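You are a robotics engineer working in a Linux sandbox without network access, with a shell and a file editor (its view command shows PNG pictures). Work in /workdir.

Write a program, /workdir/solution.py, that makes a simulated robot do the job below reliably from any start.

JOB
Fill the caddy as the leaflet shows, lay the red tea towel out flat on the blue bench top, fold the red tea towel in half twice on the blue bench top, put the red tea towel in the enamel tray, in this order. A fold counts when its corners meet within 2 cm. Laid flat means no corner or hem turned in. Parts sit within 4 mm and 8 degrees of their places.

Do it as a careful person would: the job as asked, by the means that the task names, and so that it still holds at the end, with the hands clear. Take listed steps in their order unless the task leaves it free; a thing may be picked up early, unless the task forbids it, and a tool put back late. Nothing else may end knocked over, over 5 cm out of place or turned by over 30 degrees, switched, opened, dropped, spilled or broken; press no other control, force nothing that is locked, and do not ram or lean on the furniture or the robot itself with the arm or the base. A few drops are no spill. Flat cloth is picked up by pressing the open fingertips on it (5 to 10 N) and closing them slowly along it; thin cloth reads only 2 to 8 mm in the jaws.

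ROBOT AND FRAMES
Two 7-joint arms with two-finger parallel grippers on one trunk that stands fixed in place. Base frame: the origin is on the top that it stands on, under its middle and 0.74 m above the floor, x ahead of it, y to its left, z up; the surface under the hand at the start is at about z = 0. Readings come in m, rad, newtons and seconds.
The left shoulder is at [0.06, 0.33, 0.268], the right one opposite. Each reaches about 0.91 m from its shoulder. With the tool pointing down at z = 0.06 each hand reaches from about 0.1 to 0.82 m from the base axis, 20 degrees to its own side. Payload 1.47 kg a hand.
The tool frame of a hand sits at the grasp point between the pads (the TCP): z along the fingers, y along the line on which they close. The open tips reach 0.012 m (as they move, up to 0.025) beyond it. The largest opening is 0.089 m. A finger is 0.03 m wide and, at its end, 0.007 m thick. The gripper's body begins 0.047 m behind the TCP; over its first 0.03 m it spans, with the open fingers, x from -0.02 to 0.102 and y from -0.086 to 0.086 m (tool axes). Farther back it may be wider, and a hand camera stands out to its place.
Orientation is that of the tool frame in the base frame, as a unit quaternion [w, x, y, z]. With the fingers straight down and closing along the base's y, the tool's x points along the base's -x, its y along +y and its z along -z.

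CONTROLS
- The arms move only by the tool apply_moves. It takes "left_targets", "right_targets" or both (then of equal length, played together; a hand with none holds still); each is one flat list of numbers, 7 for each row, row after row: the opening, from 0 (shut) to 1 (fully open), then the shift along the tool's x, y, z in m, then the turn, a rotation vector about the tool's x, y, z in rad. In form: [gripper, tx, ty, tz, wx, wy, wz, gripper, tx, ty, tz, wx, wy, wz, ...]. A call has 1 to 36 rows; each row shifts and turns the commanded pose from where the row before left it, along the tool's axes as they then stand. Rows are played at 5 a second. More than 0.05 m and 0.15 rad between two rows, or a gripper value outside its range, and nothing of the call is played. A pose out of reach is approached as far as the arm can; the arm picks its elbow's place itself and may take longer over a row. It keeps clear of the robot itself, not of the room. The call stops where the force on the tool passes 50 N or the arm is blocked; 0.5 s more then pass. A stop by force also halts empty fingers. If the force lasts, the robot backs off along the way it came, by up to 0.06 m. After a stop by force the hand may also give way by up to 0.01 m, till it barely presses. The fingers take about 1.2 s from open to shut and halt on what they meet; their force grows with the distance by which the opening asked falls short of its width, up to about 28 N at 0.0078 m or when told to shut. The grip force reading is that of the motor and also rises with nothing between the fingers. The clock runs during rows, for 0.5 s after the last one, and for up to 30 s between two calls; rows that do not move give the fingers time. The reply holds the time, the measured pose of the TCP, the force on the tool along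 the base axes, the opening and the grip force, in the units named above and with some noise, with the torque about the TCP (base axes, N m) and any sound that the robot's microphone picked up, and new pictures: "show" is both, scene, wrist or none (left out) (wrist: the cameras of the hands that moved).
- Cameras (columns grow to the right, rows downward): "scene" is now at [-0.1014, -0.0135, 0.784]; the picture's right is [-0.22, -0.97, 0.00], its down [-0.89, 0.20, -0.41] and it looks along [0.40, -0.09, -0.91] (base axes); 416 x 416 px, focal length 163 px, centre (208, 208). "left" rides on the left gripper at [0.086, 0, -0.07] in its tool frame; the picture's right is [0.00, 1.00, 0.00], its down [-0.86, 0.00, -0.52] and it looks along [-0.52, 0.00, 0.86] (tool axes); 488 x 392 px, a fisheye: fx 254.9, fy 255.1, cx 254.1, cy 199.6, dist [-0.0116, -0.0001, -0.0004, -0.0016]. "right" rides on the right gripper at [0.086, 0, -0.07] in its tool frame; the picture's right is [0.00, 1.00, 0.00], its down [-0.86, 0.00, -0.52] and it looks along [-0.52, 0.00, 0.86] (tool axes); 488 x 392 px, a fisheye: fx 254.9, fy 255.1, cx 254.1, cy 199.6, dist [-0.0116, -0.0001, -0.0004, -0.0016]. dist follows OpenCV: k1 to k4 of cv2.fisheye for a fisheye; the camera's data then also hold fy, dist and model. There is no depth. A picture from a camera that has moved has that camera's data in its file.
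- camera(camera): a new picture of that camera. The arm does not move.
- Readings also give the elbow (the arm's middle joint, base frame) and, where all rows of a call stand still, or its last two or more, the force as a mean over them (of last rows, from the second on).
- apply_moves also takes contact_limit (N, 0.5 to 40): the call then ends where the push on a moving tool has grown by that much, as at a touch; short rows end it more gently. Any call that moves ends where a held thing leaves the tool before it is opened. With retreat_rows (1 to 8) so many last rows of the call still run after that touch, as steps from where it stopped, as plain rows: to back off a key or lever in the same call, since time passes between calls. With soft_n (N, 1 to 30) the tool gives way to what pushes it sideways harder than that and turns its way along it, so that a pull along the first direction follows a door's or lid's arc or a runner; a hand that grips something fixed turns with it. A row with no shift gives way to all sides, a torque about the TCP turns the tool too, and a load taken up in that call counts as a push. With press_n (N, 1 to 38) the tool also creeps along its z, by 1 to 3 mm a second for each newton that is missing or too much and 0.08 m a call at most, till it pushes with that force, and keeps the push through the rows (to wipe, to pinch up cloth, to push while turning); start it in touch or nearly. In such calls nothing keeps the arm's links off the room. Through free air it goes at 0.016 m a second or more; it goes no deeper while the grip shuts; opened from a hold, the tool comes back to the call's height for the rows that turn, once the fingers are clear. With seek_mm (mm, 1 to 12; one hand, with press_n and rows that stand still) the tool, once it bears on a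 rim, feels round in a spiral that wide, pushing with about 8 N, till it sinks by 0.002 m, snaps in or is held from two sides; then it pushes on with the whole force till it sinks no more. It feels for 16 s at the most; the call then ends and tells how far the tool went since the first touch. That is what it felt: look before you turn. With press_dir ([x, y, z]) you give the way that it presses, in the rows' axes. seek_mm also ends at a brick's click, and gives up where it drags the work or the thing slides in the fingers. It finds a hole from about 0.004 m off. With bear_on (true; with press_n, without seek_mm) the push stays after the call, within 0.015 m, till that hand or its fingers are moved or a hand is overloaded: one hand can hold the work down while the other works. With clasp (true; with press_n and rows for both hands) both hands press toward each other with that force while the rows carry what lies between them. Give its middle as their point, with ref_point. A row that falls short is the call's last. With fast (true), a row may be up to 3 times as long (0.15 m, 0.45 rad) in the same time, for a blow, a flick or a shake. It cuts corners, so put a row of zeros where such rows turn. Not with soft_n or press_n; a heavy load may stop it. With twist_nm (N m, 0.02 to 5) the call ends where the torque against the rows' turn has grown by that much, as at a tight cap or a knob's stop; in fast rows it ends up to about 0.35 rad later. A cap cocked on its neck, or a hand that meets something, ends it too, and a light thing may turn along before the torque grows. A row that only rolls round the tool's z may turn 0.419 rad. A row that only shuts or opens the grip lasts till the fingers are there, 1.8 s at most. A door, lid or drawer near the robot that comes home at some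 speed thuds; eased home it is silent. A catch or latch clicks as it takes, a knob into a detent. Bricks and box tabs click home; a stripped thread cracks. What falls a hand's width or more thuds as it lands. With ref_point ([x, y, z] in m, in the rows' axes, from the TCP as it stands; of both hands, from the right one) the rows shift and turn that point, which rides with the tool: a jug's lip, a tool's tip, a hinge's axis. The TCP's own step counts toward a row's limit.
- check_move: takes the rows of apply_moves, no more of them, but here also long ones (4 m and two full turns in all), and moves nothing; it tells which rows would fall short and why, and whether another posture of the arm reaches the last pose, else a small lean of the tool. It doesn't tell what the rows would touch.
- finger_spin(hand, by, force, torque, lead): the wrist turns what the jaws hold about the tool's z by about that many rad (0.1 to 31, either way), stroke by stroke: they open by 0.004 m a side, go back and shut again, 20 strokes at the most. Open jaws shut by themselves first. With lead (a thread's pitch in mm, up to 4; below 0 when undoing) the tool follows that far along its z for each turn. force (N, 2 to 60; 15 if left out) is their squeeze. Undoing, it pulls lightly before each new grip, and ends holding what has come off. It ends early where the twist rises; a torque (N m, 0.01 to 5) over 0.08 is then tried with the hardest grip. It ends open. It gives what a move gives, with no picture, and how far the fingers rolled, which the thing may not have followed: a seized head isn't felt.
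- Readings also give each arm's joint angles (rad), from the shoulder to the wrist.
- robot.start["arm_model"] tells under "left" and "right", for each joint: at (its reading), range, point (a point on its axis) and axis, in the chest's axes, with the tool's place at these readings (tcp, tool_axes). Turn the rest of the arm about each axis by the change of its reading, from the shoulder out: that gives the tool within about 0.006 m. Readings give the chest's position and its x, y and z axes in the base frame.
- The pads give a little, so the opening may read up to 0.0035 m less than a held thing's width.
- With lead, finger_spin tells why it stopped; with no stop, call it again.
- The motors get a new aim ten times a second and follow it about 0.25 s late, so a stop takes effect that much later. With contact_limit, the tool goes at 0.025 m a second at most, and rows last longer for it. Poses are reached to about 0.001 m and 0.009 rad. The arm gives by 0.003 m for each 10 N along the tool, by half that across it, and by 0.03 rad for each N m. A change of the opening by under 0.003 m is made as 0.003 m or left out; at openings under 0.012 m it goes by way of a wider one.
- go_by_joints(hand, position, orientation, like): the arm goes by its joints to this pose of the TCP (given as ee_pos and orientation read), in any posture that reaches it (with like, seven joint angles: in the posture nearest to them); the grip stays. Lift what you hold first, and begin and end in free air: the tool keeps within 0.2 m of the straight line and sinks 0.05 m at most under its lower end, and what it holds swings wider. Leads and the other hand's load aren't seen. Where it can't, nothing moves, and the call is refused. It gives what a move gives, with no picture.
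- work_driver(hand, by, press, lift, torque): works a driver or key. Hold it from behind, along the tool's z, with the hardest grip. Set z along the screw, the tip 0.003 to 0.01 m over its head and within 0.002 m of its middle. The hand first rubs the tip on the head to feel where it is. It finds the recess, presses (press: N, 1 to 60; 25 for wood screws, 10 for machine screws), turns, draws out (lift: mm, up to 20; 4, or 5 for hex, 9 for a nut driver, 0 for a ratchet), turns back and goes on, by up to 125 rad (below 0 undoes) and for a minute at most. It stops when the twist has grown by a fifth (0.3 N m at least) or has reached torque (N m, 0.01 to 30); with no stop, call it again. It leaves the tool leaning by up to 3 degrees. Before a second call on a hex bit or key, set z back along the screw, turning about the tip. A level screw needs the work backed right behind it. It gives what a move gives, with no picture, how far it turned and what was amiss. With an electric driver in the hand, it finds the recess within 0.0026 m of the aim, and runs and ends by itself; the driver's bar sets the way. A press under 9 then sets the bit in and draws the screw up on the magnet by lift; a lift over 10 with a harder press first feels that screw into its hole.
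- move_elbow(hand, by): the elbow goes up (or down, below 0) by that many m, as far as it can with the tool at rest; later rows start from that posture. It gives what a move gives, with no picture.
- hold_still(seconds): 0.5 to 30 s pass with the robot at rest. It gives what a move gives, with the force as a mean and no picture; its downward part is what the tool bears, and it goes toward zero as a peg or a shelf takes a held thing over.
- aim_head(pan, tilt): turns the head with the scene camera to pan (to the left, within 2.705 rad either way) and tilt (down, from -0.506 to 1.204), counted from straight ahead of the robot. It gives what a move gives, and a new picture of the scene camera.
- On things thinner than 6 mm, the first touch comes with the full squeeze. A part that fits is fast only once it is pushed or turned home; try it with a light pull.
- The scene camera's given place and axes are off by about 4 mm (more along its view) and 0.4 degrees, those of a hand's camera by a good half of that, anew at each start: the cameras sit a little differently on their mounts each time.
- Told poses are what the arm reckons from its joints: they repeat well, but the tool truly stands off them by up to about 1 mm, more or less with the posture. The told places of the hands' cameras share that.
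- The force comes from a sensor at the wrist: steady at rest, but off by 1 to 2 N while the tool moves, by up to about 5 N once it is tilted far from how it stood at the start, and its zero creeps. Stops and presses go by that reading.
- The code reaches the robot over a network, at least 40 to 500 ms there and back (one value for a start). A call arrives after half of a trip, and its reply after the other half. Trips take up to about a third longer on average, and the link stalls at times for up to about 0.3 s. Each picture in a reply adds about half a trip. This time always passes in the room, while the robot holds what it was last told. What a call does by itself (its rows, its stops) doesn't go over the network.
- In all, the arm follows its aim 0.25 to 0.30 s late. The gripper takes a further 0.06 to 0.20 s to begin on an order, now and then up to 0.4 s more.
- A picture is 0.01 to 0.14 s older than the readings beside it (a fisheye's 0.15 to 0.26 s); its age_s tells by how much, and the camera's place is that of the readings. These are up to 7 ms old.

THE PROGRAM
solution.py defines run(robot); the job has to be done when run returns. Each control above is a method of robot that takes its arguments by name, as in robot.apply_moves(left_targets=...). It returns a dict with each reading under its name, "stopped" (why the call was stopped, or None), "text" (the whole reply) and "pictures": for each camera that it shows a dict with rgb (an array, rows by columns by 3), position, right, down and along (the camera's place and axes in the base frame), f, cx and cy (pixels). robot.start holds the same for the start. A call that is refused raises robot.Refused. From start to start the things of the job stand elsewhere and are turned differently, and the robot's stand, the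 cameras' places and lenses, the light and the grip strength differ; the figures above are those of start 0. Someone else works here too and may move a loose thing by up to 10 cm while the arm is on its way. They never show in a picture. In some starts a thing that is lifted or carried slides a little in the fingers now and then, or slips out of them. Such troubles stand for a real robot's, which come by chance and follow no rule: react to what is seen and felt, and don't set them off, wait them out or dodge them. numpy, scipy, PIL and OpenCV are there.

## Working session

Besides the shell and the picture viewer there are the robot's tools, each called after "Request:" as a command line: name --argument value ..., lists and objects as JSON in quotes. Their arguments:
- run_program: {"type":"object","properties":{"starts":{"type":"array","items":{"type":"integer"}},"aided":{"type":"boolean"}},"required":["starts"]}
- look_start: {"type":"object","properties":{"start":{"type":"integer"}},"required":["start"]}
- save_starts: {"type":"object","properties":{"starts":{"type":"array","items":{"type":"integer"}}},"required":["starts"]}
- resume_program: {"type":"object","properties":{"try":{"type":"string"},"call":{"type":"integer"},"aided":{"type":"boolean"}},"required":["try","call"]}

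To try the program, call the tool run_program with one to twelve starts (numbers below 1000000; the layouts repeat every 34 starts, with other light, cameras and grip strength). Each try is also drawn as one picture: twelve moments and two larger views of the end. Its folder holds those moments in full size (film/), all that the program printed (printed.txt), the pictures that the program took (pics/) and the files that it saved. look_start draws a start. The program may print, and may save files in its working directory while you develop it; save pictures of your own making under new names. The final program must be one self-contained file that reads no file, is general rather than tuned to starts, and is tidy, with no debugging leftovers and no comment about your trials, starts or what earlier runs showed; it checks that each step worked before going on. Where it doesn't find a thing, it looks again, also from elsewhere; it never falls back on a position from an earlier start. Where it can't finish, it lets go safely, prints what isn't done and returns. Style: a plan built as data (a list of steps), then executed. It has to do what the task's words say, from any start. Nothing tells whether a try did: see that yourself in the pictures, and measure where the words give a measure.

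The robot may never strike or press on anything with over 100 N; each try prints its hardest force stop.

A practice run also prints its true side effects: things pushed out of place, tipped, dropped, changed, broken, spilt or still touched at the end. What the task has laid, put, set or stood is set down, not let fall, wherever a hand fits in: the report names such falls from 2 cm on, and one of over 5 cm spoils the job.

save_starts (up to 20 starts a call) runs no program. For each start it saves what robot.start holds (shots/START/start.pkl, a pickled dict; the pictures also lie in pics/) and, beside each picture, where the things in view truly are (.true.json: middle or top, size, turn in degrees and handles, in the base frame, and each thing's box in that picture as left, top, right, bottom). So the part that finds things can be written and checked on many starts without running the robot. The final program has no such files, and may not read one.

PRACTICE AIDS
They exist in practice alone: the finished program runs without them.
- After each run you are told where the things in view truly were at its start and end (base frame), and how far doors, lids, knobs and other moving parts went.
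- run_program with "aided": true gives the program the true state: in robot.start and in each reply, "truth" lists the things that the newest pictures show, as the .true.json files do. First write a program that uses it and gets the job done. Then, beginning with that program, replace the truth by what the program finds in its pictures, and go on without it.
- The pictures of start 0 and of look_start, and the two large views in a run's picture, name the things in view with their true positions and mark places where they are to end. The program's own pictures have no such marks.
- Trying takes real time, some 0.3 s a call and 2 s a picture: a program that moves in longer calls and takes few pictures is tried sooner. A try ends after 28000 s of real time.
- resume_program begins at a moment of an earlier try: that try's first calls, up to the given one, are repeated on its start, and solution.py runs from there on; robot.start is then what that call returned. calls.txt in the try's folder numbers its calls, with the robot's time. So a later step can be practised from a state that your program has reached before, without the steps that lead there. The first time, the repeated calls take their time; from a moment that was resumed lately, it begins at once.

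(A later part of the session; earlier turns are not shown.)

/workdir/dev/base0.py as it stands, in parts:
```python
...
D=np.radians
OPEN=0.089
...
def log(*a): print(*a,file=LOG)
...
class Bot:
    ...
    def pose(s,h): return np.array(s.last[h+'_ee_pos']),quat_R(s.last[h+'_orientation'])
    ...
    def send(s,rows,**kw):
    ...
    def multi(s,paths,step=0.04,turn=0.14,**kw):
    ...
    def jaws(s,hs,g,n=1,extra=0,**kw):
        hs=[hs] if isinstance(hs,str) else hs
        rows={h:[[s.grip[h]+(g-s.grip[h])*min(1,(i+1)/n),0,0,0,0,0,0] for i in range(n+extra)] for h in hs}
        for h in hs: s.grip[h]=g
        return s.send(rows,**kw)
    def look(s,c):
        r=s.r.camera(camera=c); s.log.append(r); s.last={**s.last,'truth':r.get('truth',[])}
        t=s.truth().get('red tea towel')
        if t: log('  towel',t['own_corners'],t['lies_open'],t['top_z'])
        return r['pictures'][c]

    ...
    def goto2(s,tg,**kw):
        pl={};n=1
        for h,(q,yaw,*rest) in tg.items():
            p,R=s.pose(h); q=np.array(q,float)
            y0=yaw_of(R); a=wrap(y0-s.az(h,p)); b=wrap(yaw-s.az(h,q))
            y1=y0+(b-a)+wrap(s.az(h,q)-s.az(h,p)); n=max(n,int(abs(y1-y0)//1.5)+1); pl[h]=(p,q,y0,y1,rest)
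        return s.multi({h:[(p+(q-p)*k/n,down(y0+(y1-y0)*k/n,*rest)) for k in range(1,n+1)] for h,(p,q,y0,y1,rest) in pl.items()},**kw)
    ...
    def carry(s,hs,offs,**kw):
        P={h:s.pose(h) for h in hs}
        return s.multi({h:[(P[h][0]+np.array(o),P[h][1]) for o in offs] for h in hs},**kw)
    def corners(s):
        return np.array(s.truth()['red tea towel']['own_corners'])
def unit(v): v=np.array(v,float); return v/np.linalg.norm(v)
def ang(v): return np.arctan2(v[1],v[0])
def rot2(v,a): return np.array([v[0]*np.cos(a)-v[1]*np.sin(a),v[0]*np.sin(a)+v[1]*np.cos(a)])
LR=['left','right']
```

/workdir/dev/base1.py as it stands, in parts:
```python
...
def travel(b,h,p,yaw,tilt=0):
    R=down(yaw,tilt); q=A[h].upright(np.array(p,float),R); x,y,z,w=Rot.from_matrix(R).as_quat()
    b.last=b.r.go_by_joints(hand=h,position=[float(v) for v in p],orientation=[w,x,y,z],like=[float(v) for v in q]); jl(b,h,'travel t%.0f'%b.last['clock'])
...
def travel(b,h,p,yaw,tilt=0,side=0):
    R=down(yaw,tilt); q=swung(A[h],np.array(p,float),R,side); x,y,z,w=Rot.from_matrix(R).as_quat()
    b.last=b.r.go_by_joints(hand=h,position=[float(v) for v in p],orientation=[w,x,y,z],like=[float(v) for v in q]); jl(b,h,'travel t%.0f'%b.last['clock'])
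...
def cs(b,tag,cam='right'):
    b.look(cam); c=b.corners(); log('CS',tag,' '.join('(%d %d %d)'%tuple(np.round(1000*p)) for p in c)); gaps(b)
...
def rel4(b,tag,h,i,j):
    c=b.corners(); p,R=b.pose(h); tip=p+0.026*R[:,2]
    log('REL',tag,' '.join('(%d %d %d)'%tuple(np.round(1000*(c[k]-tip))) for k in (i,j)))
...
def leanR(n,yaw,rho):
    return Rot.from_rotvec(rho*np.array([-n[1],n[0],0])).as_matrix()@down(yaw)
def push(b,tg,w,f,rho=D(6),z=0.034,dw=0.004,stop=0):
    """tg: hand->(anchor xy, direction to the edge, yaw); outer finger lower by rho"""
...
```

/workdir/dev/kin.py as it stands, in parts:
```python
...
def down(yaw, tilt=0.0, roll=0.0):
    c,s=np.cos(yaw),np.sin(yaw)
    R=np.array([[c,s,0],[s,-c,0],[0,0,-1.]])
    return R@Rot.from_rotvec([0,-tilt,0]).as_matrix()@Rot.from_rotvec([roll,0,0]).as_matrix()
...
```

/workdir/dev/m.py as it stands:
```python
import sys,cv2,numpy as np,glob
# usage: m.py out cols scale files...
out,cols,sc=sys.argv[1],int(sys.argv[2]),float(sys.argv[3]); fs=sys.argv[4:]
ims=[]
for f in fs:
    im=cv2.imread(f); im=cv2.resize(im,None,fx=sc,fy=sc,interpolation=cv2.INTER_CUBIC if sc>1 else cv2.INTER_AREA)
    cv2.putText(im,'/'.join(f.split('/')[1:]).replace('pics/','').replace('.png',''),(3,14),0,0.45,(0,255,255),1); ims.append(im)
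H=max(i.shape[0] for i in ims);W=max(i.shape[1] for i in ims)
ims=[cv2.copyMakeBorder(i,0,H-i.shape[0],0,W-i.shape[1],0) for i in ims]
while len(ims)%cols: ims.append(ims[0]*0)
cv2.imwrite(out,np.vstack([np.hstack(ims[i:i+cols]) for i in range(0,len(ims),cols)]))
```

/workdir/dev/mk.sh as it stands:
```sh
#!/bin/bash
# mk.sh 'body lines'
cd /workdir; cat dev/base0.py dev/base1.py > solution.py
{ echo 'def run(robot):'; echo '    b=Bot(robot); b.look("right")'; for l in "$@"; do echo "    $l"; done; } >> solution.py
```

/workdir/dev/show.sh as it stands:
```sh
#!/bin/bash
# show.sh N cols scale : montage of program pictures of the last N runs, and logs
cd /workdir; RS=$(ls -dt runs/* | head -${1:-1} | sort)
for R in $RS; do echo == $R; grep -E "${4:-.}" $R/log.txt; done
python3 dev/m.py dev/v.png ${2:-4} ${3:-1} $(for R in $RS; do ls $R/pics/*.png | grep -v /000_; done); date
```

View /workdir/dev/v.png

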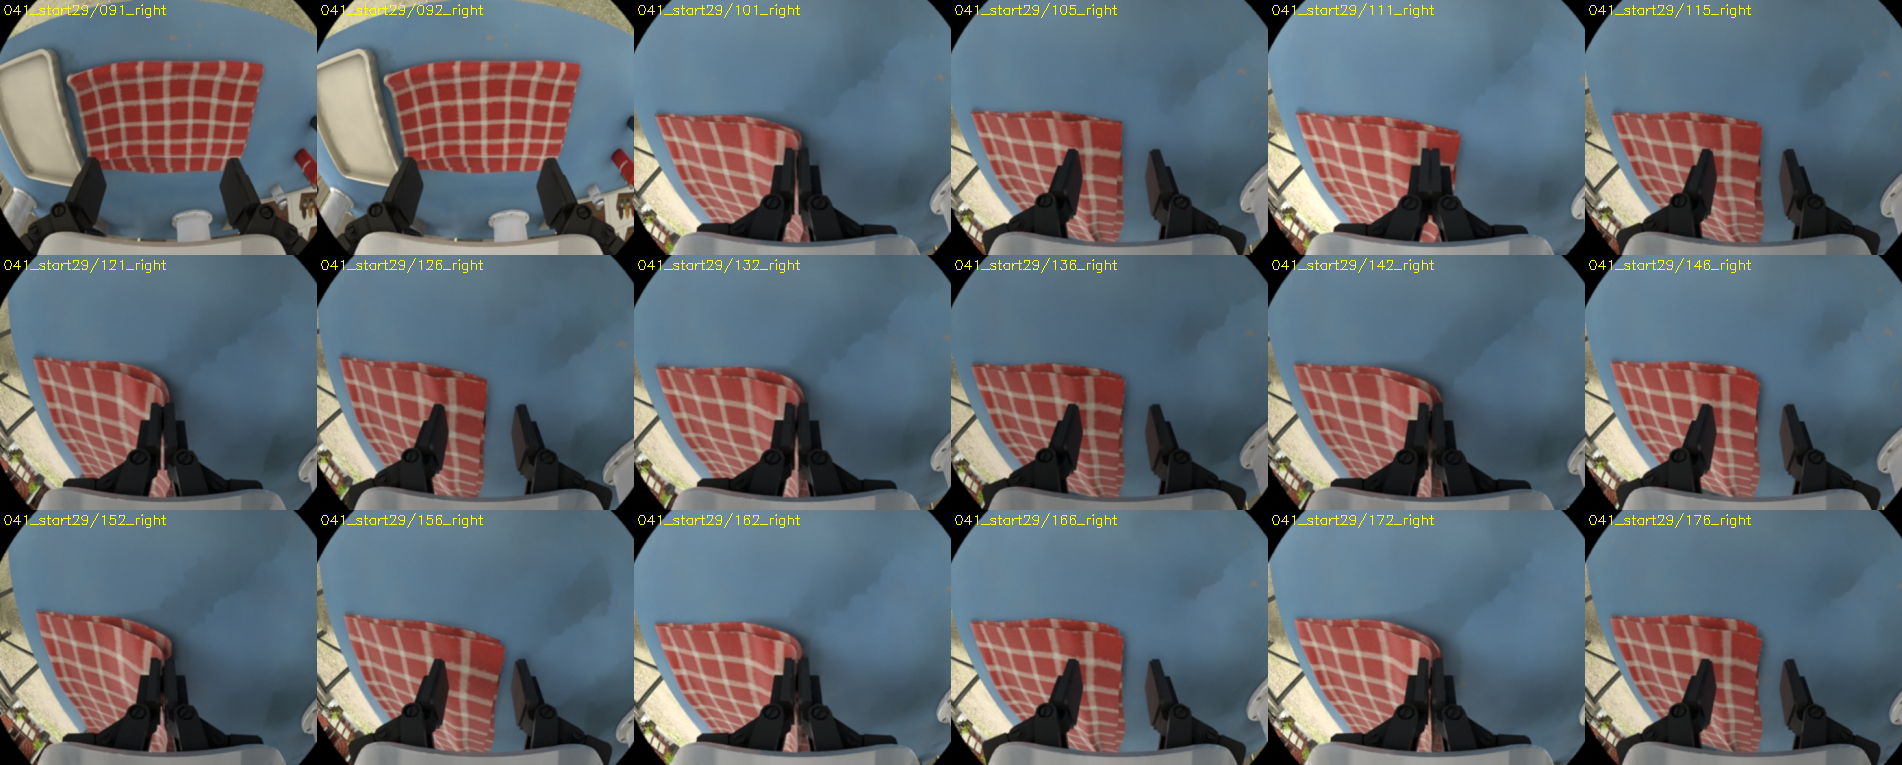

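```bash
cd /workdir; cat >> dev/base1.py <<'EOF'
def stat4(b,trials,ins=0.015,pics=False,IJ=((0,),(3,)),flip=0):
    first=True
    for T,w,f,rho in trials:
        c=b.corners()[:,:2]; k1=c[list(IJ[0])].mean(0); k2=c[list(IJ[1])].mean(0); e=unit(k1-k2); n=rot2(e,np.pi/2)*(-1 if flip else 1); a=ang(e)
        tg={'left':(k1-ins*e-T*n,n,a+np.pi),'right':(k2+ins*e-T*n,n,a)}
        if first:
            for h in LR: travel(b,h,[*tg[h][0],0.12],tg[h][2])
            first=False
        push(b,tg,w,f,D(rho),z=0.032); Z={h:b.pose(h)[0][2] for h in LR}
        b.carry(LR,[[0,0,0.03]]); W={h:(1000*b.last[h+'_gripper_width'],b.last[h+'_finger_force']) for h in LR}
        if pics: b.look('left')
        b.look('right'); c2=b.corners(); o={}
        for h,ij in zip(LR,IJ):
            p,R=b.pose(h); tip=p+0.026*R[:,2]
            o[h]='z %.1f w %.1f F %2.0f '%(1000*Z[h],*W[h])+' '.join('(%3.0f %3.0f)'%(1000*(c2[k]-tip)[:2]@n,1000*(c2[k]-tip)[2]) for k in ij)
        b.carry(LR,[[*(n*0.008),-0.022]]); b.jaws(LR,0.05/OPEN,extra=1); b.carry(LR,[[*(n*0.01),0.03]]); b.look('right'); c3=b.corners()
        log('STAT T%.0f w%.0f f%.0f r%.0f'%(T*1000,w*1000,f,rho),' | '.join(o[h]+' back '+' '.join('%3.0f'%(1000*(c3[k,:2]-c[k])@n) for k in ij) for h,ij in zip(LR,IJ)))
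EOF
dev/mk.sh "stat4(b,[(T,T+0.012,8,r) for T in (0.013,0.019,0.025,0.033) for r in (0,3,6)],flip=1)"
```

```text
(no output)
```

Request:
resume_program --try "runs/016_start29" --call 41 --aided true

```text
start 29: the program ran to its end; ended at 213 s after 111 calls; force stops 1, the hardest at 54 N; side effects: none; picture: runs/042_start29/film.png
truly, at the start (base frame, m): sauce caddy middle [0.47, -0.767, 0.017], turned 97.0 degrees; tomato sauce bottle middle [0.312, -0.599, 0.065], turned 175.0 degrees; mustard bottle middle [0.34, -0.731, 0.065], turned 67.0 degrees; relish bottle middle [0.268, -0.766, 0.065], turned -162.0 degrees; salt pot middle [0.19, -0.567, 0.035], turned 131.0 degrees; pepper pot middle [0.412, -0.597, 0.035], turned -53.0 degrees; herb pot middle [0.237, -0.688, 0.035], turned -180.0 degrees; red tea towel middle [0.381, -0.293, 0.003], its own corners [[0.452, -0.25, 0.002], [0.188, -0.098, 0.004], [0.37, -0.319, 0.002], [0.569, -0.489, 0.004]], 72% lying open; blue bench top top [0.24, -0.3, 0.0], turned 90.0 degrees; towel tray top [0.395, 0.045, 0.004], turned 90.0 degrees; enamel tray middle [0.395, 0.045, 0.015], turned 90.0 degrees; leaflet middle [0.049, -0.667, 0.133], turned 92.0 degrees
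truly, at the end (base frame, m): sauce caddy middle [0.47, -0.767, 0.017], turned 97.0 degrees; tomato sauce bottle middle [0.312, -0.599, 0.065], turned 175.0 degrees; relish bottle middle [0.268, -0.766, 0.065], turned -162.0 degrees; salt pot middle [0.19, -0.567, 0.035], turned 131.0 degrees; pepper pot middle [0.412, -0.597, 0.035], turned -53.0 degrees; herb pot middle [0.237, -0.688, 0.035], turned -180.0 degrees; red tea towel middle [0.434, -0.328, 0.001], its own corners [[0.608, -0.105, 0.01], [0.297, -0.088, 0.001], [0.266, -0.545, 0.001], [0.564, -0.535, 0.001]], 99% lying open; blue bench top top [0.24, -0.3, 0.0], turned 90.0 degrees; towel tray top [0.395, 0.045, 0.004], turned 90.0 degrees; enamel tray middle [0.395, 0.045, 0.015], turned 90.0 degrees
```

```bash
cd /workdir; dev/show.sh 1 7 0.55 'STAT|CS|GAPS|>>|REL'
```

```text
== runs/042_start29
STAT T13 w25 f8 r0 z 25.5 w 0.0 F 23 ( 15 -23) back   4 | z 25.8 w 0.0 F 23 ( 14 -24) back   3
STAT T13 w25 f8 r3 z 25.5 w 1.1 F 28 (  2  -0) back  -1 | z 25.7 w 0.0 F 21 ( 10 -24) back  -2
STAT T13 w25 f8 r6 z 25.5 w 1.5 F 28 (  2  -9) back  28 | z 25.8 w 0.0 F 23 ( 12 -24) back  -2
STAT T19 w31 f8 r0 z 26.1 w 1.9 F 28 ( -0   1) back  -2 | z 26.2 w 1.1 F 28 ( 15 -23) back   5
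STAT T19 w31 f8 r3 z 25.4 w 1.9 F 28 ( -0   1) back  29 | z 26.1 w 1.9 F 28 (  1  -0) back   5
STAT T19 w31 f8 r6 z 25.4 w 1.5 F 28 (  2  13) back  -1 | z 25.9 w 1.9 F 28 (  1   1) back   4
STAT T25 w37 f8 r0 z 28.7 w 1.9 F 28 ( -0  15) back   2 | z 26.2 w 3.3 F  9 (  1   0) back   2
STAT T25 w37 f8 r3 z 25.6 w 1.9 F 28 (  0  15) back   2 | z 25.9 w 3.3 F  8 (  1   2) back   1
STAT T25 w37 f8 r6 z 25.5 w 1.9 F 27 (  2  15) back   0 | z 27.3 w 3.0 F 11 (  2   2) back   3
STAT T33 w45 f8 r0 z 25.8 w 1.5 F 28 (  0  11) back  -2 | z 26.6 w 3.0 F 28 (  1   1) back   6
STAT T33 w45 f8 r3 z 25.5 w 1.9 F 28 (  1  26) back   4 | z 26.1 w 3.0 F 28 (  2   2) back   3
  >> stopped in row 15 (left hand): the force on the tool passed its limit at 54 N (the readings are from after the stop); the commanded pose is now the measured one
STAT T33 w45 f8 r6 z 25.6 w 2.2 F  3 (  0  17) back  18 | z 25.9 w 3.0 F 28 (  1   1) back  14
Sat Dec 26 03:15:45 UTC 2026
```

View /workdir/dev/v.png

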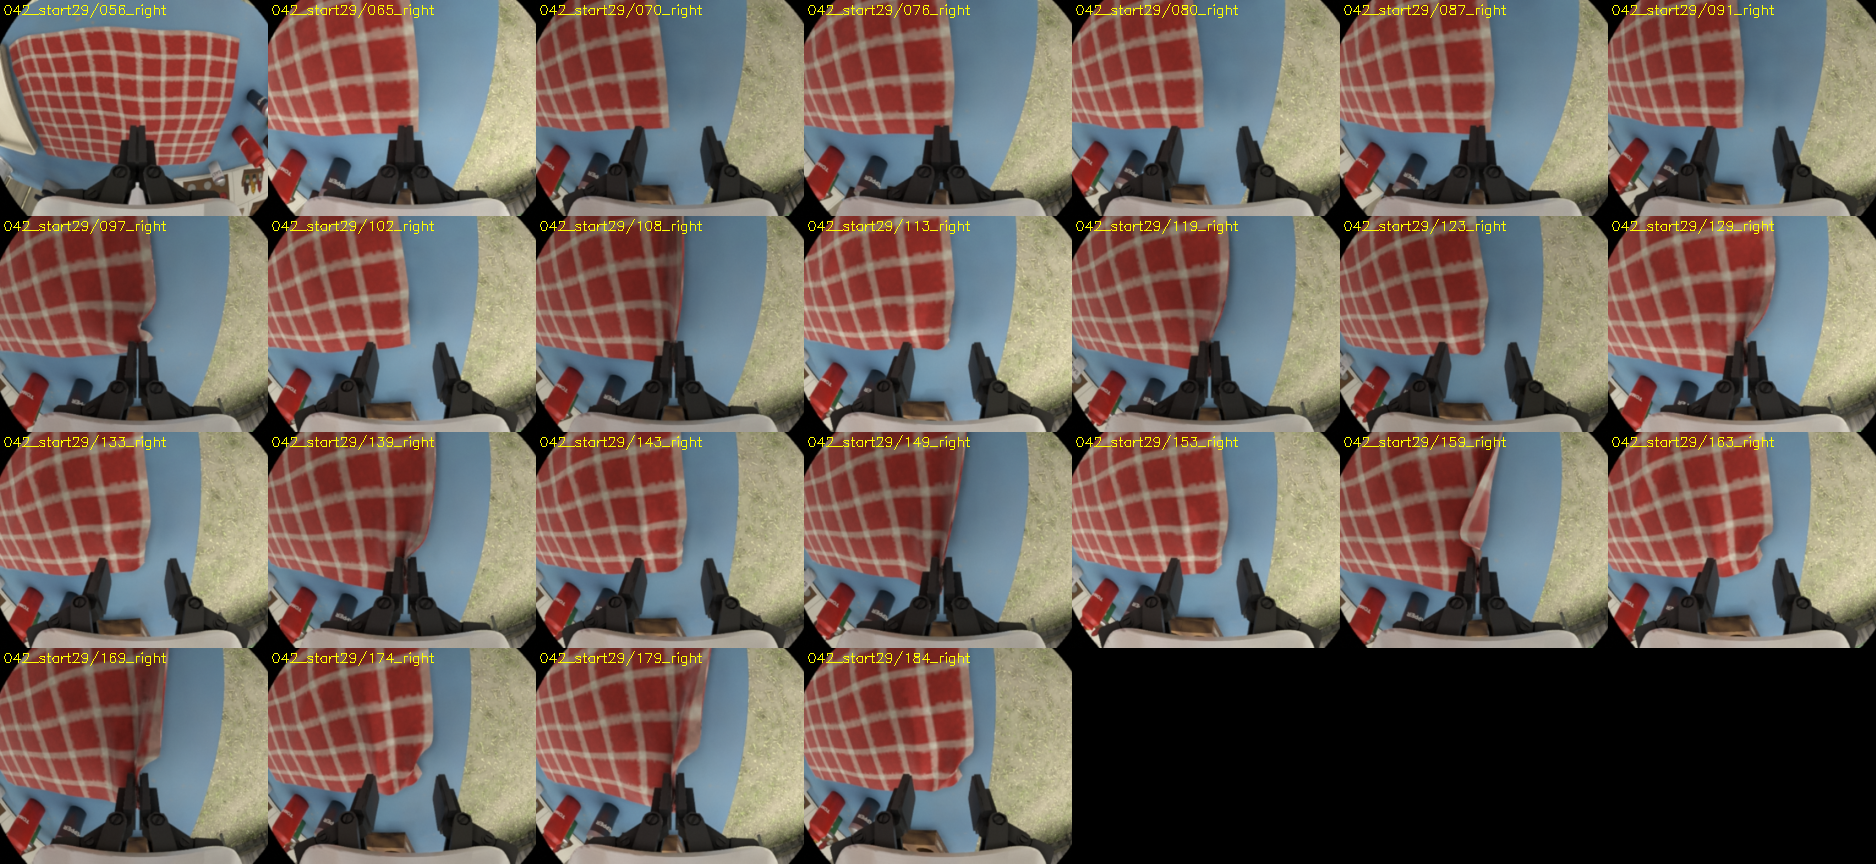

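```bash
cd /workdir; cat >> dev/base1.py <<'EOF'
def arc(b,tg,Lh,rho0,rho1,hold,zend=0.012,peak=0.8,step=0.02):
    """tg: hand->(target xy of the edge, outward direction at the target, yaw)"""
    P={h:[] for h in tg}
    for h,(q,n,y) in tg.items():
        p,R=b.pose(h); t0=p+0.026*R[:,2]; t1=np.array([*(q-n*hold),zend])
        for s in (0.1,0.25,0.4,0.55,0.7,0.82,0.92,1.0):
            t=t0+(t1-t0)*s; t[2]+=min(2*s*Lh*0.95,peak*2*Lh*np.sqrt(s*(1-s)))
            R=leanR(n,y,-rho0+(rho1+rho0)*s); P[h].append((t-0.026*R[:,2],R))
    b.multi(P,step=step,turn=0.1)
def over1(b,TL=0.033,TR=0.033,f=8,rho=3,rho1=25,ins=0.015,hold=0.03,wipe=0.035):
    c=b.corners()[:,:2]; e=unit(c[1]-c[2]); n=rot2(e,np.pi/2); a=ang(e)
    tg={'left':(c[1]-ins*e-TL*n,n,a+np.pi),'right':(c[2]+ins*e-TR*n,n,a)}
    for h in LR: travel(b,h,[*tg[h][0],0.12],tg[h][2])
    push(b,tg,0.045,f,D(rho),z=0.032); b.carry(LR,[[0.01,0,0.012]])
    log('STAT',[b.last[h+'_gripper_width'] for h in tg],[b.last[h+'_finger_force'] for h in tg]); b.look('left'); cs(b,'up'); rel4(b,'L','left',1,1); rel4(b,'R','right',2,2)
    arc(b,{'left':(c[0]-ins*e,-n,a+np.pi),'right':(c[3]+ins*e,-n,a)},0.14,D(rho),D(rho1),hold); b.look('left'); cs(b,'landed')
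    rows={}
    for h in LR:
        R=b.pose(h)[1]; b.grip[h]=0.04/OPEN; ws=[0,0.013,0.02,0.027,0.034,0.04,0.04]
        rows[h]=[[x/OPEN,*(R.T@(leanR(-n,0,D(rho1))@down(0).T@np.array([*(-n*(x-px)/2),0]))*0.5+R.T@np.array([0,0,(x-px)*0.25])),0,0,0] for px,x in zip([0]+ws,ws)]
    b.send(rows); b.look('left'); cs(b,'open')
    b.carry(LR,[[*(-n*wipe),0.004],[*(-n*wipe),0.05]]); b.look('left'); cs(b,'away')
    b.goto2({h:([*(b.pose(h)[0]+[-0.06,0,0.04])],y) for h,(p,n,y) in tg.items()}); b.look('left'); cs(b,'end')
EOF
dev/mk.sh "over1(b,TL=0.033,TR=0.025)"
```

```text
(no output)
```

Request:
resume_program --try "runs/016_start29" --call 41 --aided true

```text
start 29: the program ran to its end; ended at 94 s after 21 calls; force stops 0; side effects: none; picture: runs/043_start29/film.png
truly, at the start (base frame, m): sauce caddy middle [0.47, -0.767, 0.017], turned 97.0 degrees; tomato sauce bottle middle [0.312, -0.599, 0.065], turned 175.0 degrees; mustard bottle middle [0.34, -0.731, 0.065], turned 67.0 degrees; relish bottle middle [0.268, -0.766, 0.065], turned -162.0 degrees; salt pot middle [0.19, -0.567, 0.035], turned 131.0 degrees; pepper pot middle [0.412, -0.597, 0.035], turned -53.0 degrees; herb pot middle [0.237, -0.688, 0.035], turned -180.0 degrees; red tea towel middle [0.381, -0.293, 0.003], its own corners [[0.452, -0.25, 0.002], [0.188, -0.098, 0.004], [0.37, -0.319, 0.002], [0.569, -0.489, 0.004]], 72% lying open; blue bench top top [0.24, -0.3, 0.0], turned 90.0 degrees; towel tray top [0.395, 0.045, 0.004], turned 90.0 degrees; enamel tray middle [0.395, 0.045, 0.015], turned 90.0 degrees; leaflet middle [0.049, -0.667, 0.133], turned 92.0 degrees
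truly, at the end (base frame, m): sauce caddy middle [0.47, -0.767, 0.017], turned 97.0 degrees; tomato sauce bottle middle [0.312, -0.599, 0.065], turned 175.0 degrees; relish bottle middle [0.268, -0.766, 0.065], turned -162.0 degrees; salt pot middle [0.19, -0.567, 0.035], turned 131.0 degrees; pepper pot middle [0.412, -0.597, 0.035], turned -53.0 degrees; red tea towel middle [0.461, -0.306, 0.002], its own corners [[0.539, -0.077, 0.001], [0.525, -0.077, 0.019], [0.538, -0.52, 0.018], [0.522, -0.526, 0.001]], 52% lying open; blue bench top top [0.24, -0.3, 0.0], turned 90.0 degrees; towel tray top [0.395, 0.045, 0.004], turned 90.0 degrees; enamel tray middle [0.395, 0.045, 0.015], turned 90.0 degrees
```

```bash
cd /workdir; dev/show.sh 1 4 0.9 'STAT|CS|GAPS|>>|REL'
```

```text
== runs/043_start29
STAT [0.0022, 0.0015] [28.2, 28.0]
CS up (531 -75 1) (260 -83 9) (242 -526 8) (523 -528 1)
GAPS 01 271 32 281 03 453 12 443 02 536 13 517
REL L (-1 13 1) (-1 13 1)
REL R (-5 -7 -1) (-5 -7 -1)
CS landed (539 -77 1) (499 -77 15) (488 -519 14) (522 -526 1)
GAPS 01 42 32 37 03 449 12 442 02 445 13 450
CS open (539 -77 1) (523 -77 19) (523 -520 31) (522 -526 1)
GAPS 01 24 32 31 03 449 12 443 02 444 13 449
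  >> left hand out of reach, approached as far as the arm can: row 1 (row 1: the arm is stretched; short by 0.015 m and 0.0 rad)
CS away (539 -77 1) (525 -77 19) (538 -520 18) (522 -526 1)
GAPS 01 23 32 24 03 449 12 443 02 443 13 449
CS end (539 -77 1) (525 -77 19) (538 -520 18) (522 -526 1)
GAPS 01 23 32 24 03 449 12 443 02 443 13 449
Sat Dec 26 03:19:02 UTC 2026
```

View /workdir/dev/v.png

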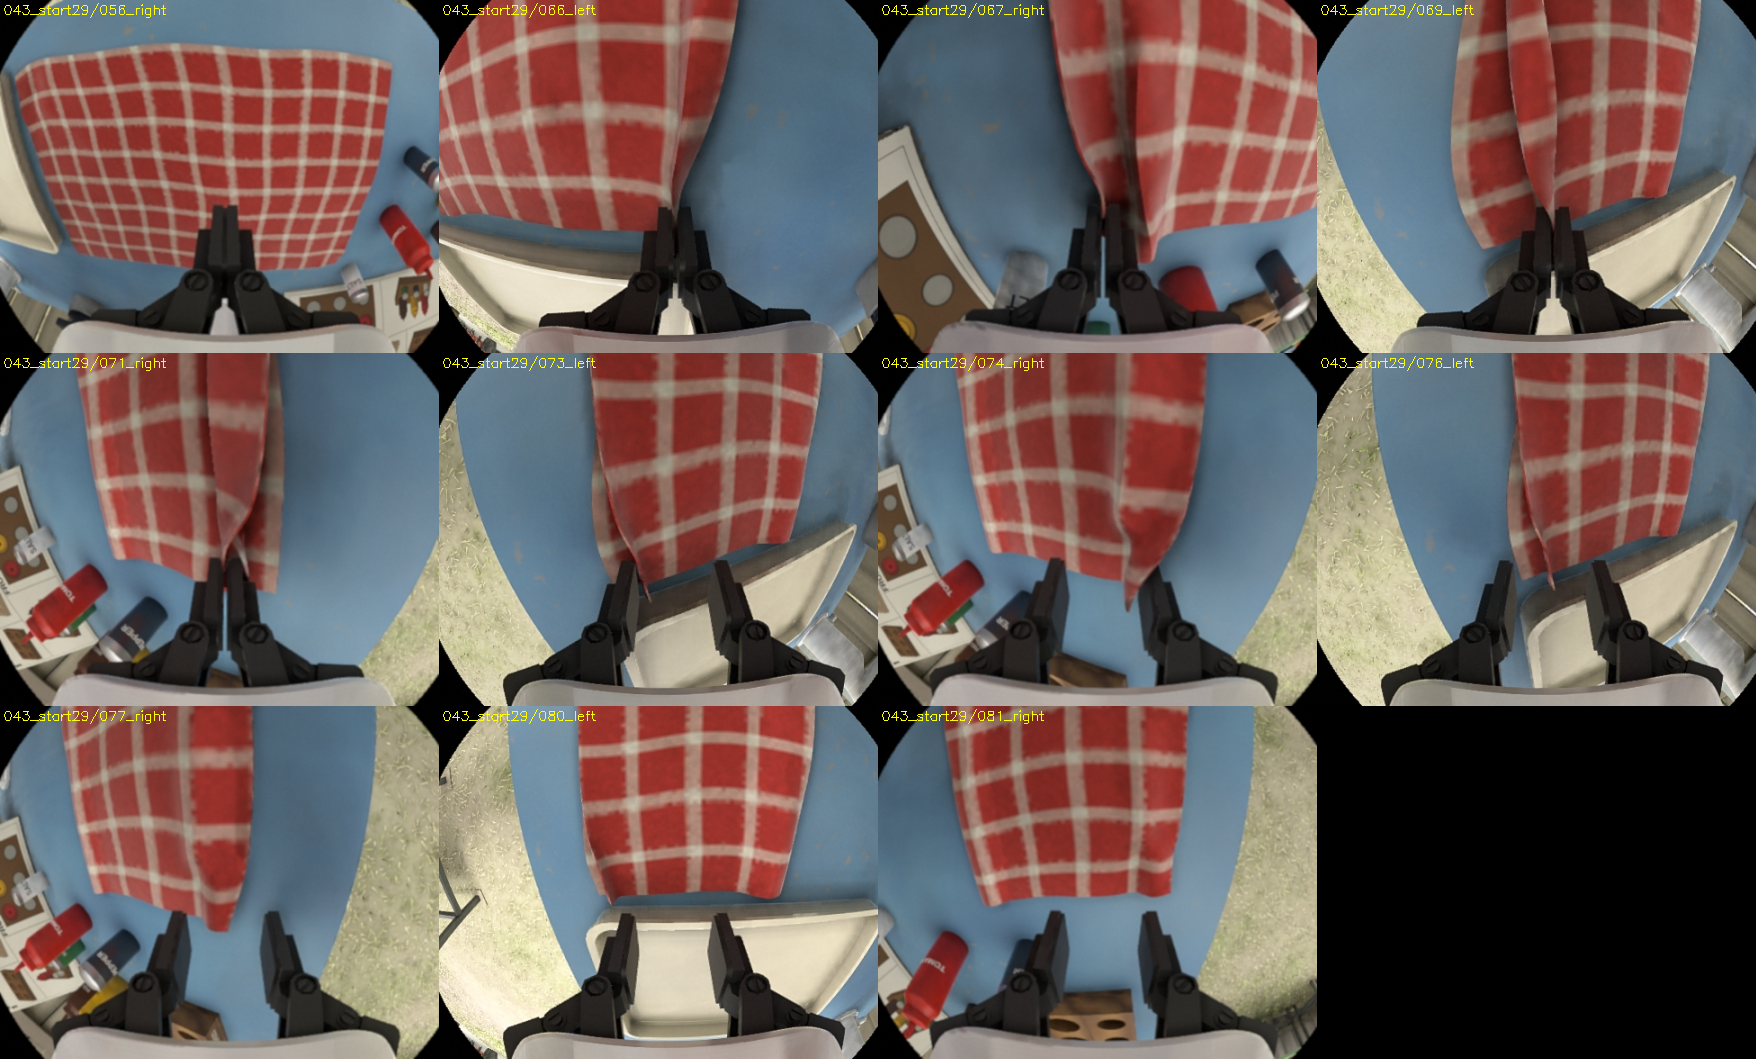

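```bash
cd /workdir; tail -3 runs/043_start29/calls.txt | cut -c1-150; cat >> dev/base1.py <<'EOF'
def pat(b,tg,f=6,back=0.022,n0=4):
    """tg: hand->(xy to press, outward, yaw)"""
    for h in tg: b.grip[h]=0
    b.goto2({h:([*(p-n*back),0.075],y) for h,(p,n,y) in tg.items()})
    b.goto2({h:([*(p-n*back),0.042],y) for h,(p,n,y) in tg.items()},step=0.02)
    b.goto2({h:([*p,0.031],y) for h,(p,n,y) in tg.items()},step=0.01)
    b.send({h:[[0]*7]*n0 for h in tg},press_n=f); b.carry(list(tg),[[0,0,0.04]])
EOF
dev/mk.sh "n=np.array([1.,0]); b.goto2({'left':([0.48,-0.09,0.08],D(270)),'right':([0.48,-0.51,0.08],D(90))})" "pat(b,{'left':(np.array([0.527,-0.091]),n,D(270)),'right':(np.array([0.535,-0.507]),n,D(90))})" "b.look('left'); cs(b,'pat'); b.r.hold_still(seconds=5); cs(b,'later')"
```

```text
60 93.4 s apply_moves
61 93.5 s camera
62 93.6 s camera
```

Request:
resume_program --try "runs/043_start29" --call 62 --aided true

```text
start 29: the program ran to its end; ended at 106 s after 11 calls; force stops 0; side effects: none; picture: runs/044_start29/film.png
truly, at the start (base frame, m): sauce caddy middle [0.47, -0.767, 0.017], turned 97.0 degrees; tomato sauce bottle middle [0.312, -0.599, 0.065], turned 175.0 degrees; mustard bottle middle [0.34, -0.731, 0.065], turned 67.0 degrees; relish bottle middle [0.268, -0.766, 0.065], turned -162.0 degrees; salt pot middle [0.19, -0.567, 0.035], turned 131.0 degrees; pepper pot middle [0.412, -0.597, 0.035], turned -53.0 degrees; herb pot middle [0.237, -0.688, 0.035], turned -180.0 degrees; red tea towel middle [0.381, -0.293, 0.003], its own corners [[0.452, -0.25, 0.002], [0.188, -0.098, 0.004], [0.37, -0.319, 0.002], [0.569, -0.489, 0.004]], 72% lying open; blue bench top top [0.24, -0.3, 0.0], turned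 90.0 degrees; towel tray top [0.395, 0.045, 0.004], turned 90.0 degrees; enamel tray middle [0.395, 0.045, 0.015], turned 90.0 degrees; leaflet middle [0.049, -0.667, 0.133], turned 92.0 degrees
truly, at the end (base frame, m): sauce caddy middle [0.47, -0.767, 0.017], turned 97.0 degrees; tomato sauce bottle middle [0.312, -0.599, 0.065], turned 175.0 degrees; relish bottle middle [0.268, -0.766, 0.065], turned -162.0 degrees; salt pot middle [0.19, -0.567, 0.035], turned 131.0 degrees; pepper pot middle [0.412, -0.597, 0.035], turned -53.0 degrees; herb pot middle [0.237, -0.688, 0.035], turned -180.0 degrees; red tea towel middle [0.461, -0.306, 0.002], its own corners [[0.539, -0.077, 0.001], [0.534, -0.076, 0.013], [0.544, -0.523, 0.004], [0.522, -0.526, 0.001]], 53% lying open; blue bench top top [0.24, -0.3, 0.0], turned 90.0 degrees; towel tray top [0.395, 0.045, 0.004], turned 90.0 degrees; enamel tray middle [0.395, 0.045, 0.015], turned 90.0 degrees
```

```bash
cd /workdir; dev/show.sh 1 4 0.9 'STAT|CS|GAPS|>>|REL'
```

```text
== runs/044_start29
CS pat (539 -77 1) (534 -76 13) (544 -523 4) (522 -526 1)
GAPS 01 13 32 22 03 449 12 447 02 446 13 450
CS later (539 -77 1) (534 -76 13) (544 -523 4) (522 -526 1)
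GAPS 01 13 32 22 03 449 12 447 02 446 13 450
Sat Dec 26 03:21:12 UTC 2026
```

View /workdir/dev/v.png

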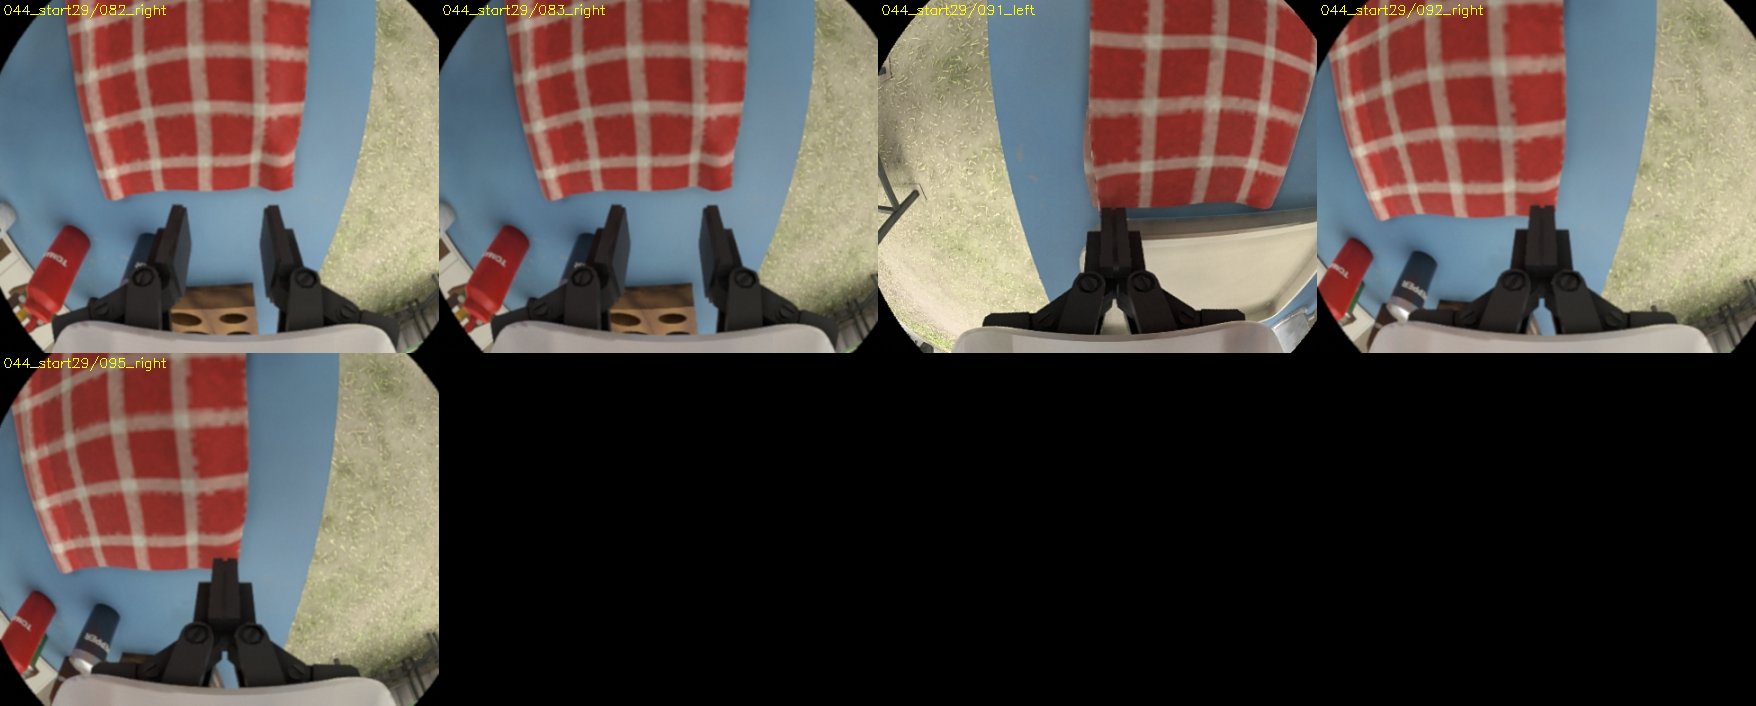

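```bash
cd /workdir; tail -1 runs/044_start29/calls.txt | cut -c1-150; cat >> dev/base1.py <<'EOF'
def unhand(b,tg,wo=0.035,rise=0.25):
    rows={}
    for h,(q,n,y) in tg.items():
        R=b.pose(h)[1]; b.grip[h]=wo/OPEN; ws=[0,*np.linspace(0.013,wo,4),wo]
        rows[h]=[[x/OPEN,*(R.T@np.array([*(n*(x-px)/4),(x-px)*rise])),0,0,0] for px,x in zip([0]+ws,ws)]
    b.send(rows)
def over2(b,T=0.033,f=8,rho=5,rho1=25,g=0.015,hold=0.033,peak=0.8,w=0.045,zend=0.016):
    h='right'; b.carry(LR,[[0,0,0.07]]); travel(b,'left',[0.35,0.15,0.15],D(-30))
    c=b.corners()[:,:2]; k1=c[0]; k2=c[3]; n=unit(k2-k1); e=rot2(n,np.pi/2); a=ang(e)
    tg={h:(k2-g*e-T*n,n,a)}
    travel(b,h,[*tg[h][0],0.13],a)
    push(b,tg,w,f,D(rho),z=0.034); b.carry([h],[[0,0.01,0.012]])
    log('STAT',b.last[h+'_gripper_width'],b.last[h+'_finger_force']); cs(b,'up'); rel4(b,'R',h,2,3)
    tg={h:(k1-g*e,-n,a)}
    arc(b,tg,0.21,D(rho),D(rho1),hold,peak=peak,zend=zend); cs(b,'landed')
    unhand(b,tg); cs(b,'open'); b.carry([h],[[0,0.005,0.06]]); b.goto2({h:([0.5,-0.2,0.17],a)}); cs(b,'end')
EOF
dev/mk.sh "over2(b)"
```

```text
73 106.2 s camera
```

Request:
resume_program --try "runs/044_start29" --call 73 --aided true

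```text
start 29: the program ran to its end; ended at 132 s after 16 calls; force stops 0; side effects: none; picture: runs/045_start29/film.png
truly, at the start (base frame, m): sauce caddy middle [0.47, -0.767, 0.017], turned 97.0 degrees; tomato sauce bottle middle [0.312, -0.599, 0.065], turned 175.0 degrees; mustard bottle middle [0.34, -0.731, 0.065], turned 67.0 degrees; relish bottle middle [0.268, -0.766, 0.065], turned -162.0 degrees; salt pot middle [0.19, -0.567, 0.035], turned 131.0 degrees; pepper pot middle [0.412, -0.597, 0.035], turned -53.0 degrees; herb pot middle [0.237, -0.688, 0.035], turned -180.0 degrees; red tea towel middle [0.381, -0.293, 0.003], its own corners [[0.452, -0.25, 0.002], [0.188, -0.098, 0.004], [0.37, -0.319, 0.002], [0.569, -0.489, 0.004]], 72% lying open; blue bench top top [0.24, -0.3, 0.0], turned 90.0 degrees; towel tray top [0.395, 0.045, 0.004], turned 90.0 degrees; enamel tray middle [0.395, 0.045, 0.015], turned 90.0 degrees; leaflet middle [0.049, -0.667, 0.133], turned 92.0 degrees
truly, at the end (base frame, m): sauce caddy middle [0.47, -0.767, 0.017], turned 97.0 degrees; tomato sauce bottle middle [0.312, -0.599, 0.065], turned 175.0 degrees; mustard bottle middle [0.34, -0.731, 0.065], turned 67.0 degrees; relish bottle middle [0.268, -0.766, 0.065], turned -162.0 degrees; salt pot middle [0.19, -0.567, 0.035], turned 131.0 degrees; pepper pot middle [0.412, -0.597, 0.035], turned -53.0 degrees; herb pot middle [0.237, -0.688, 0.035], turned -180.0 degrees; red tea towel middle [0.471, -0.176, 0.008], its own corners [[0.539, -0.077, 0.001], [0.537, -0.076, 0.006], [0.55, -0.125, 0.024], [0.491, -0.125, 0.018]], 25% lying open; blue bench top top [0.24, -0.3, 0.0], turned 90.0 degrees; towel tray top [0.394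, 0.047, 0.004], turned 90.0 degrees; enamel tray middle [0.394, 0.047, 0.015], turned 90.0 degrees
```

```bash
cd /workdir; dev/mk.sh "over2(b,g=0.06)"
```

```text
(no output)
```

Request:
resume_program --try "runs/044_start29" --call 73 --aided true

```text
start 29: the program ran to its end; ended at 131 s after 16 calls; force stops 0; side effects: none; picture: runs/046_start29/film.png
truly, at the start (base frame, m): sauce caddy middle [0.47, -0.767, 0.017], turned 97.0 degrees; tomato sauce bottle middle [0.312, -0.599, 0.065], turned 175.0 degrees; mustard bottle middle [0.34, -0.731, 0.065], turned 67.0 degrees; relish bottle middle [0.268, -0.766, 0.065], turned -162.0 degrees; salt pot middle [0.19, -0.567, 0.035], turned 131.0 degrees; pepper pot middle [0.412, -0.597, 0.035], turned -53.0 degrees; herb pot middle [0.237, -0.688, 0.035], turned -180.0 degrees; red tea towel middle [0.381, -0.293, 0.003], its own corners [[0.452, -0.25, 0.002], [0.188, -0.098, 0.004], [0.37, -0.319, 0.002], [0.569, -0.489, 0.004]], 72% lying open; blue bench top top [0.24, -0.3, 0.0], turned 90.0 degrees; towel tray top [0.395, 0.045, 0.004], turned 90.0 degrees; enamel tray middle [0.395, 0.045, 0.015], turned 90.0 degrees; leaflet middle [0.049, -0.667, 0.133], turned 92.0 degrees
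truly, at the end (base frame, m): sauce caddy middle [0.47, -0.767, 0.017], turned 97.0 degrees; tomato sauce bottle middle [0.312, -0.599, 0.065], turned 175.0 degrees; mustard bottle middle [0.34, -0.731, 0.065], turned 67.0 degrees; relish bottle middle [0.268, -0.766, 0.065], turned -162.0 degrees; salt pot middle [0.19, -0.567, 0.035], turned 131.0 degrees; pepper pot middle [0.412, -0.597, 0.035], turned -53.0 degrees; herb pot middle [0.237, -0.688, 0.035], turned -180.0 degrees; red tea towel middle [0.465, -0.172, 0.006], its own corners [[0.54, -0.075, 0.001], [0.538, -0.074, 0.002], [0.553, -0.06, 0.013], [0.532, -0.114, 0.012]], 25% lying open; blue bench top top [0.24, -0.3, 0.0], turned 90.0 degrees; towel tray top [0.394, 0.051, 0.004], turned 91.0 degrees; enamel tray middle [0.394, 0.051, 0.015], turned 91.0 degrees
```

```bash
cd /workdir; dev/show.sh 2 4 0.9 'STAT|CS|GAPS|>>|REL'
```

```text
== runs/045_start29
STAT 0.0022 27.9
CS up (539 -77 1) (534 -76 13) (543 -491 9) (511 -502 10)
GAPS 01 13 32 34 03 426 12 415 02 414 13 427
REL R (35 -9 2) (3 -20 3)
CS landed (539 -77 1) (536 -77 9) (557 -117 22) (502 -135 13)
GAPS 01 9 32 59 03 70 12 47 02 49 13 67
CS open (539 -77 1) (537 -76 6) (550 -126 23) (491 -125 18)
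GAPS 01 5 32 59 03 70 12 54 02 55 13 68
CS end (539 -77 1) (537 -76 6) (550 -125 24) (491 -125 18)
GAPS 01 5 32 59 03 70 12 54 02 54 13 68
== runs/046_start29
STAT 0.0067 11.2
CS up (539 -77 1) (534 -76 13) (535 -505 26) (514 -501 15)
GAPS 01 13 32 24 03 425 12 429 02 429 13 425
REL R (72 -24 18) (51 -20 7)
CS landed (540 -75 1) (538 -74 6) (553 -113 19) (529 -120 25)
GAPS 01 5 32 26 03 52 12 44 02 44 13 51
CS open (540 -75 1) (538 -74 5) (555 -68 26) (533 -116 8)
GAPS 01 5 32 56 03 42 12 28 02 30 13 42
CS end (540 -75 1) (538 -74 2) (553 -60 13) (532 -114 12)
GAPS 01 2 32 58 03 41 12 23 02 23 13 42
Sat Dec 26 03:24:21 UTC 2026
```

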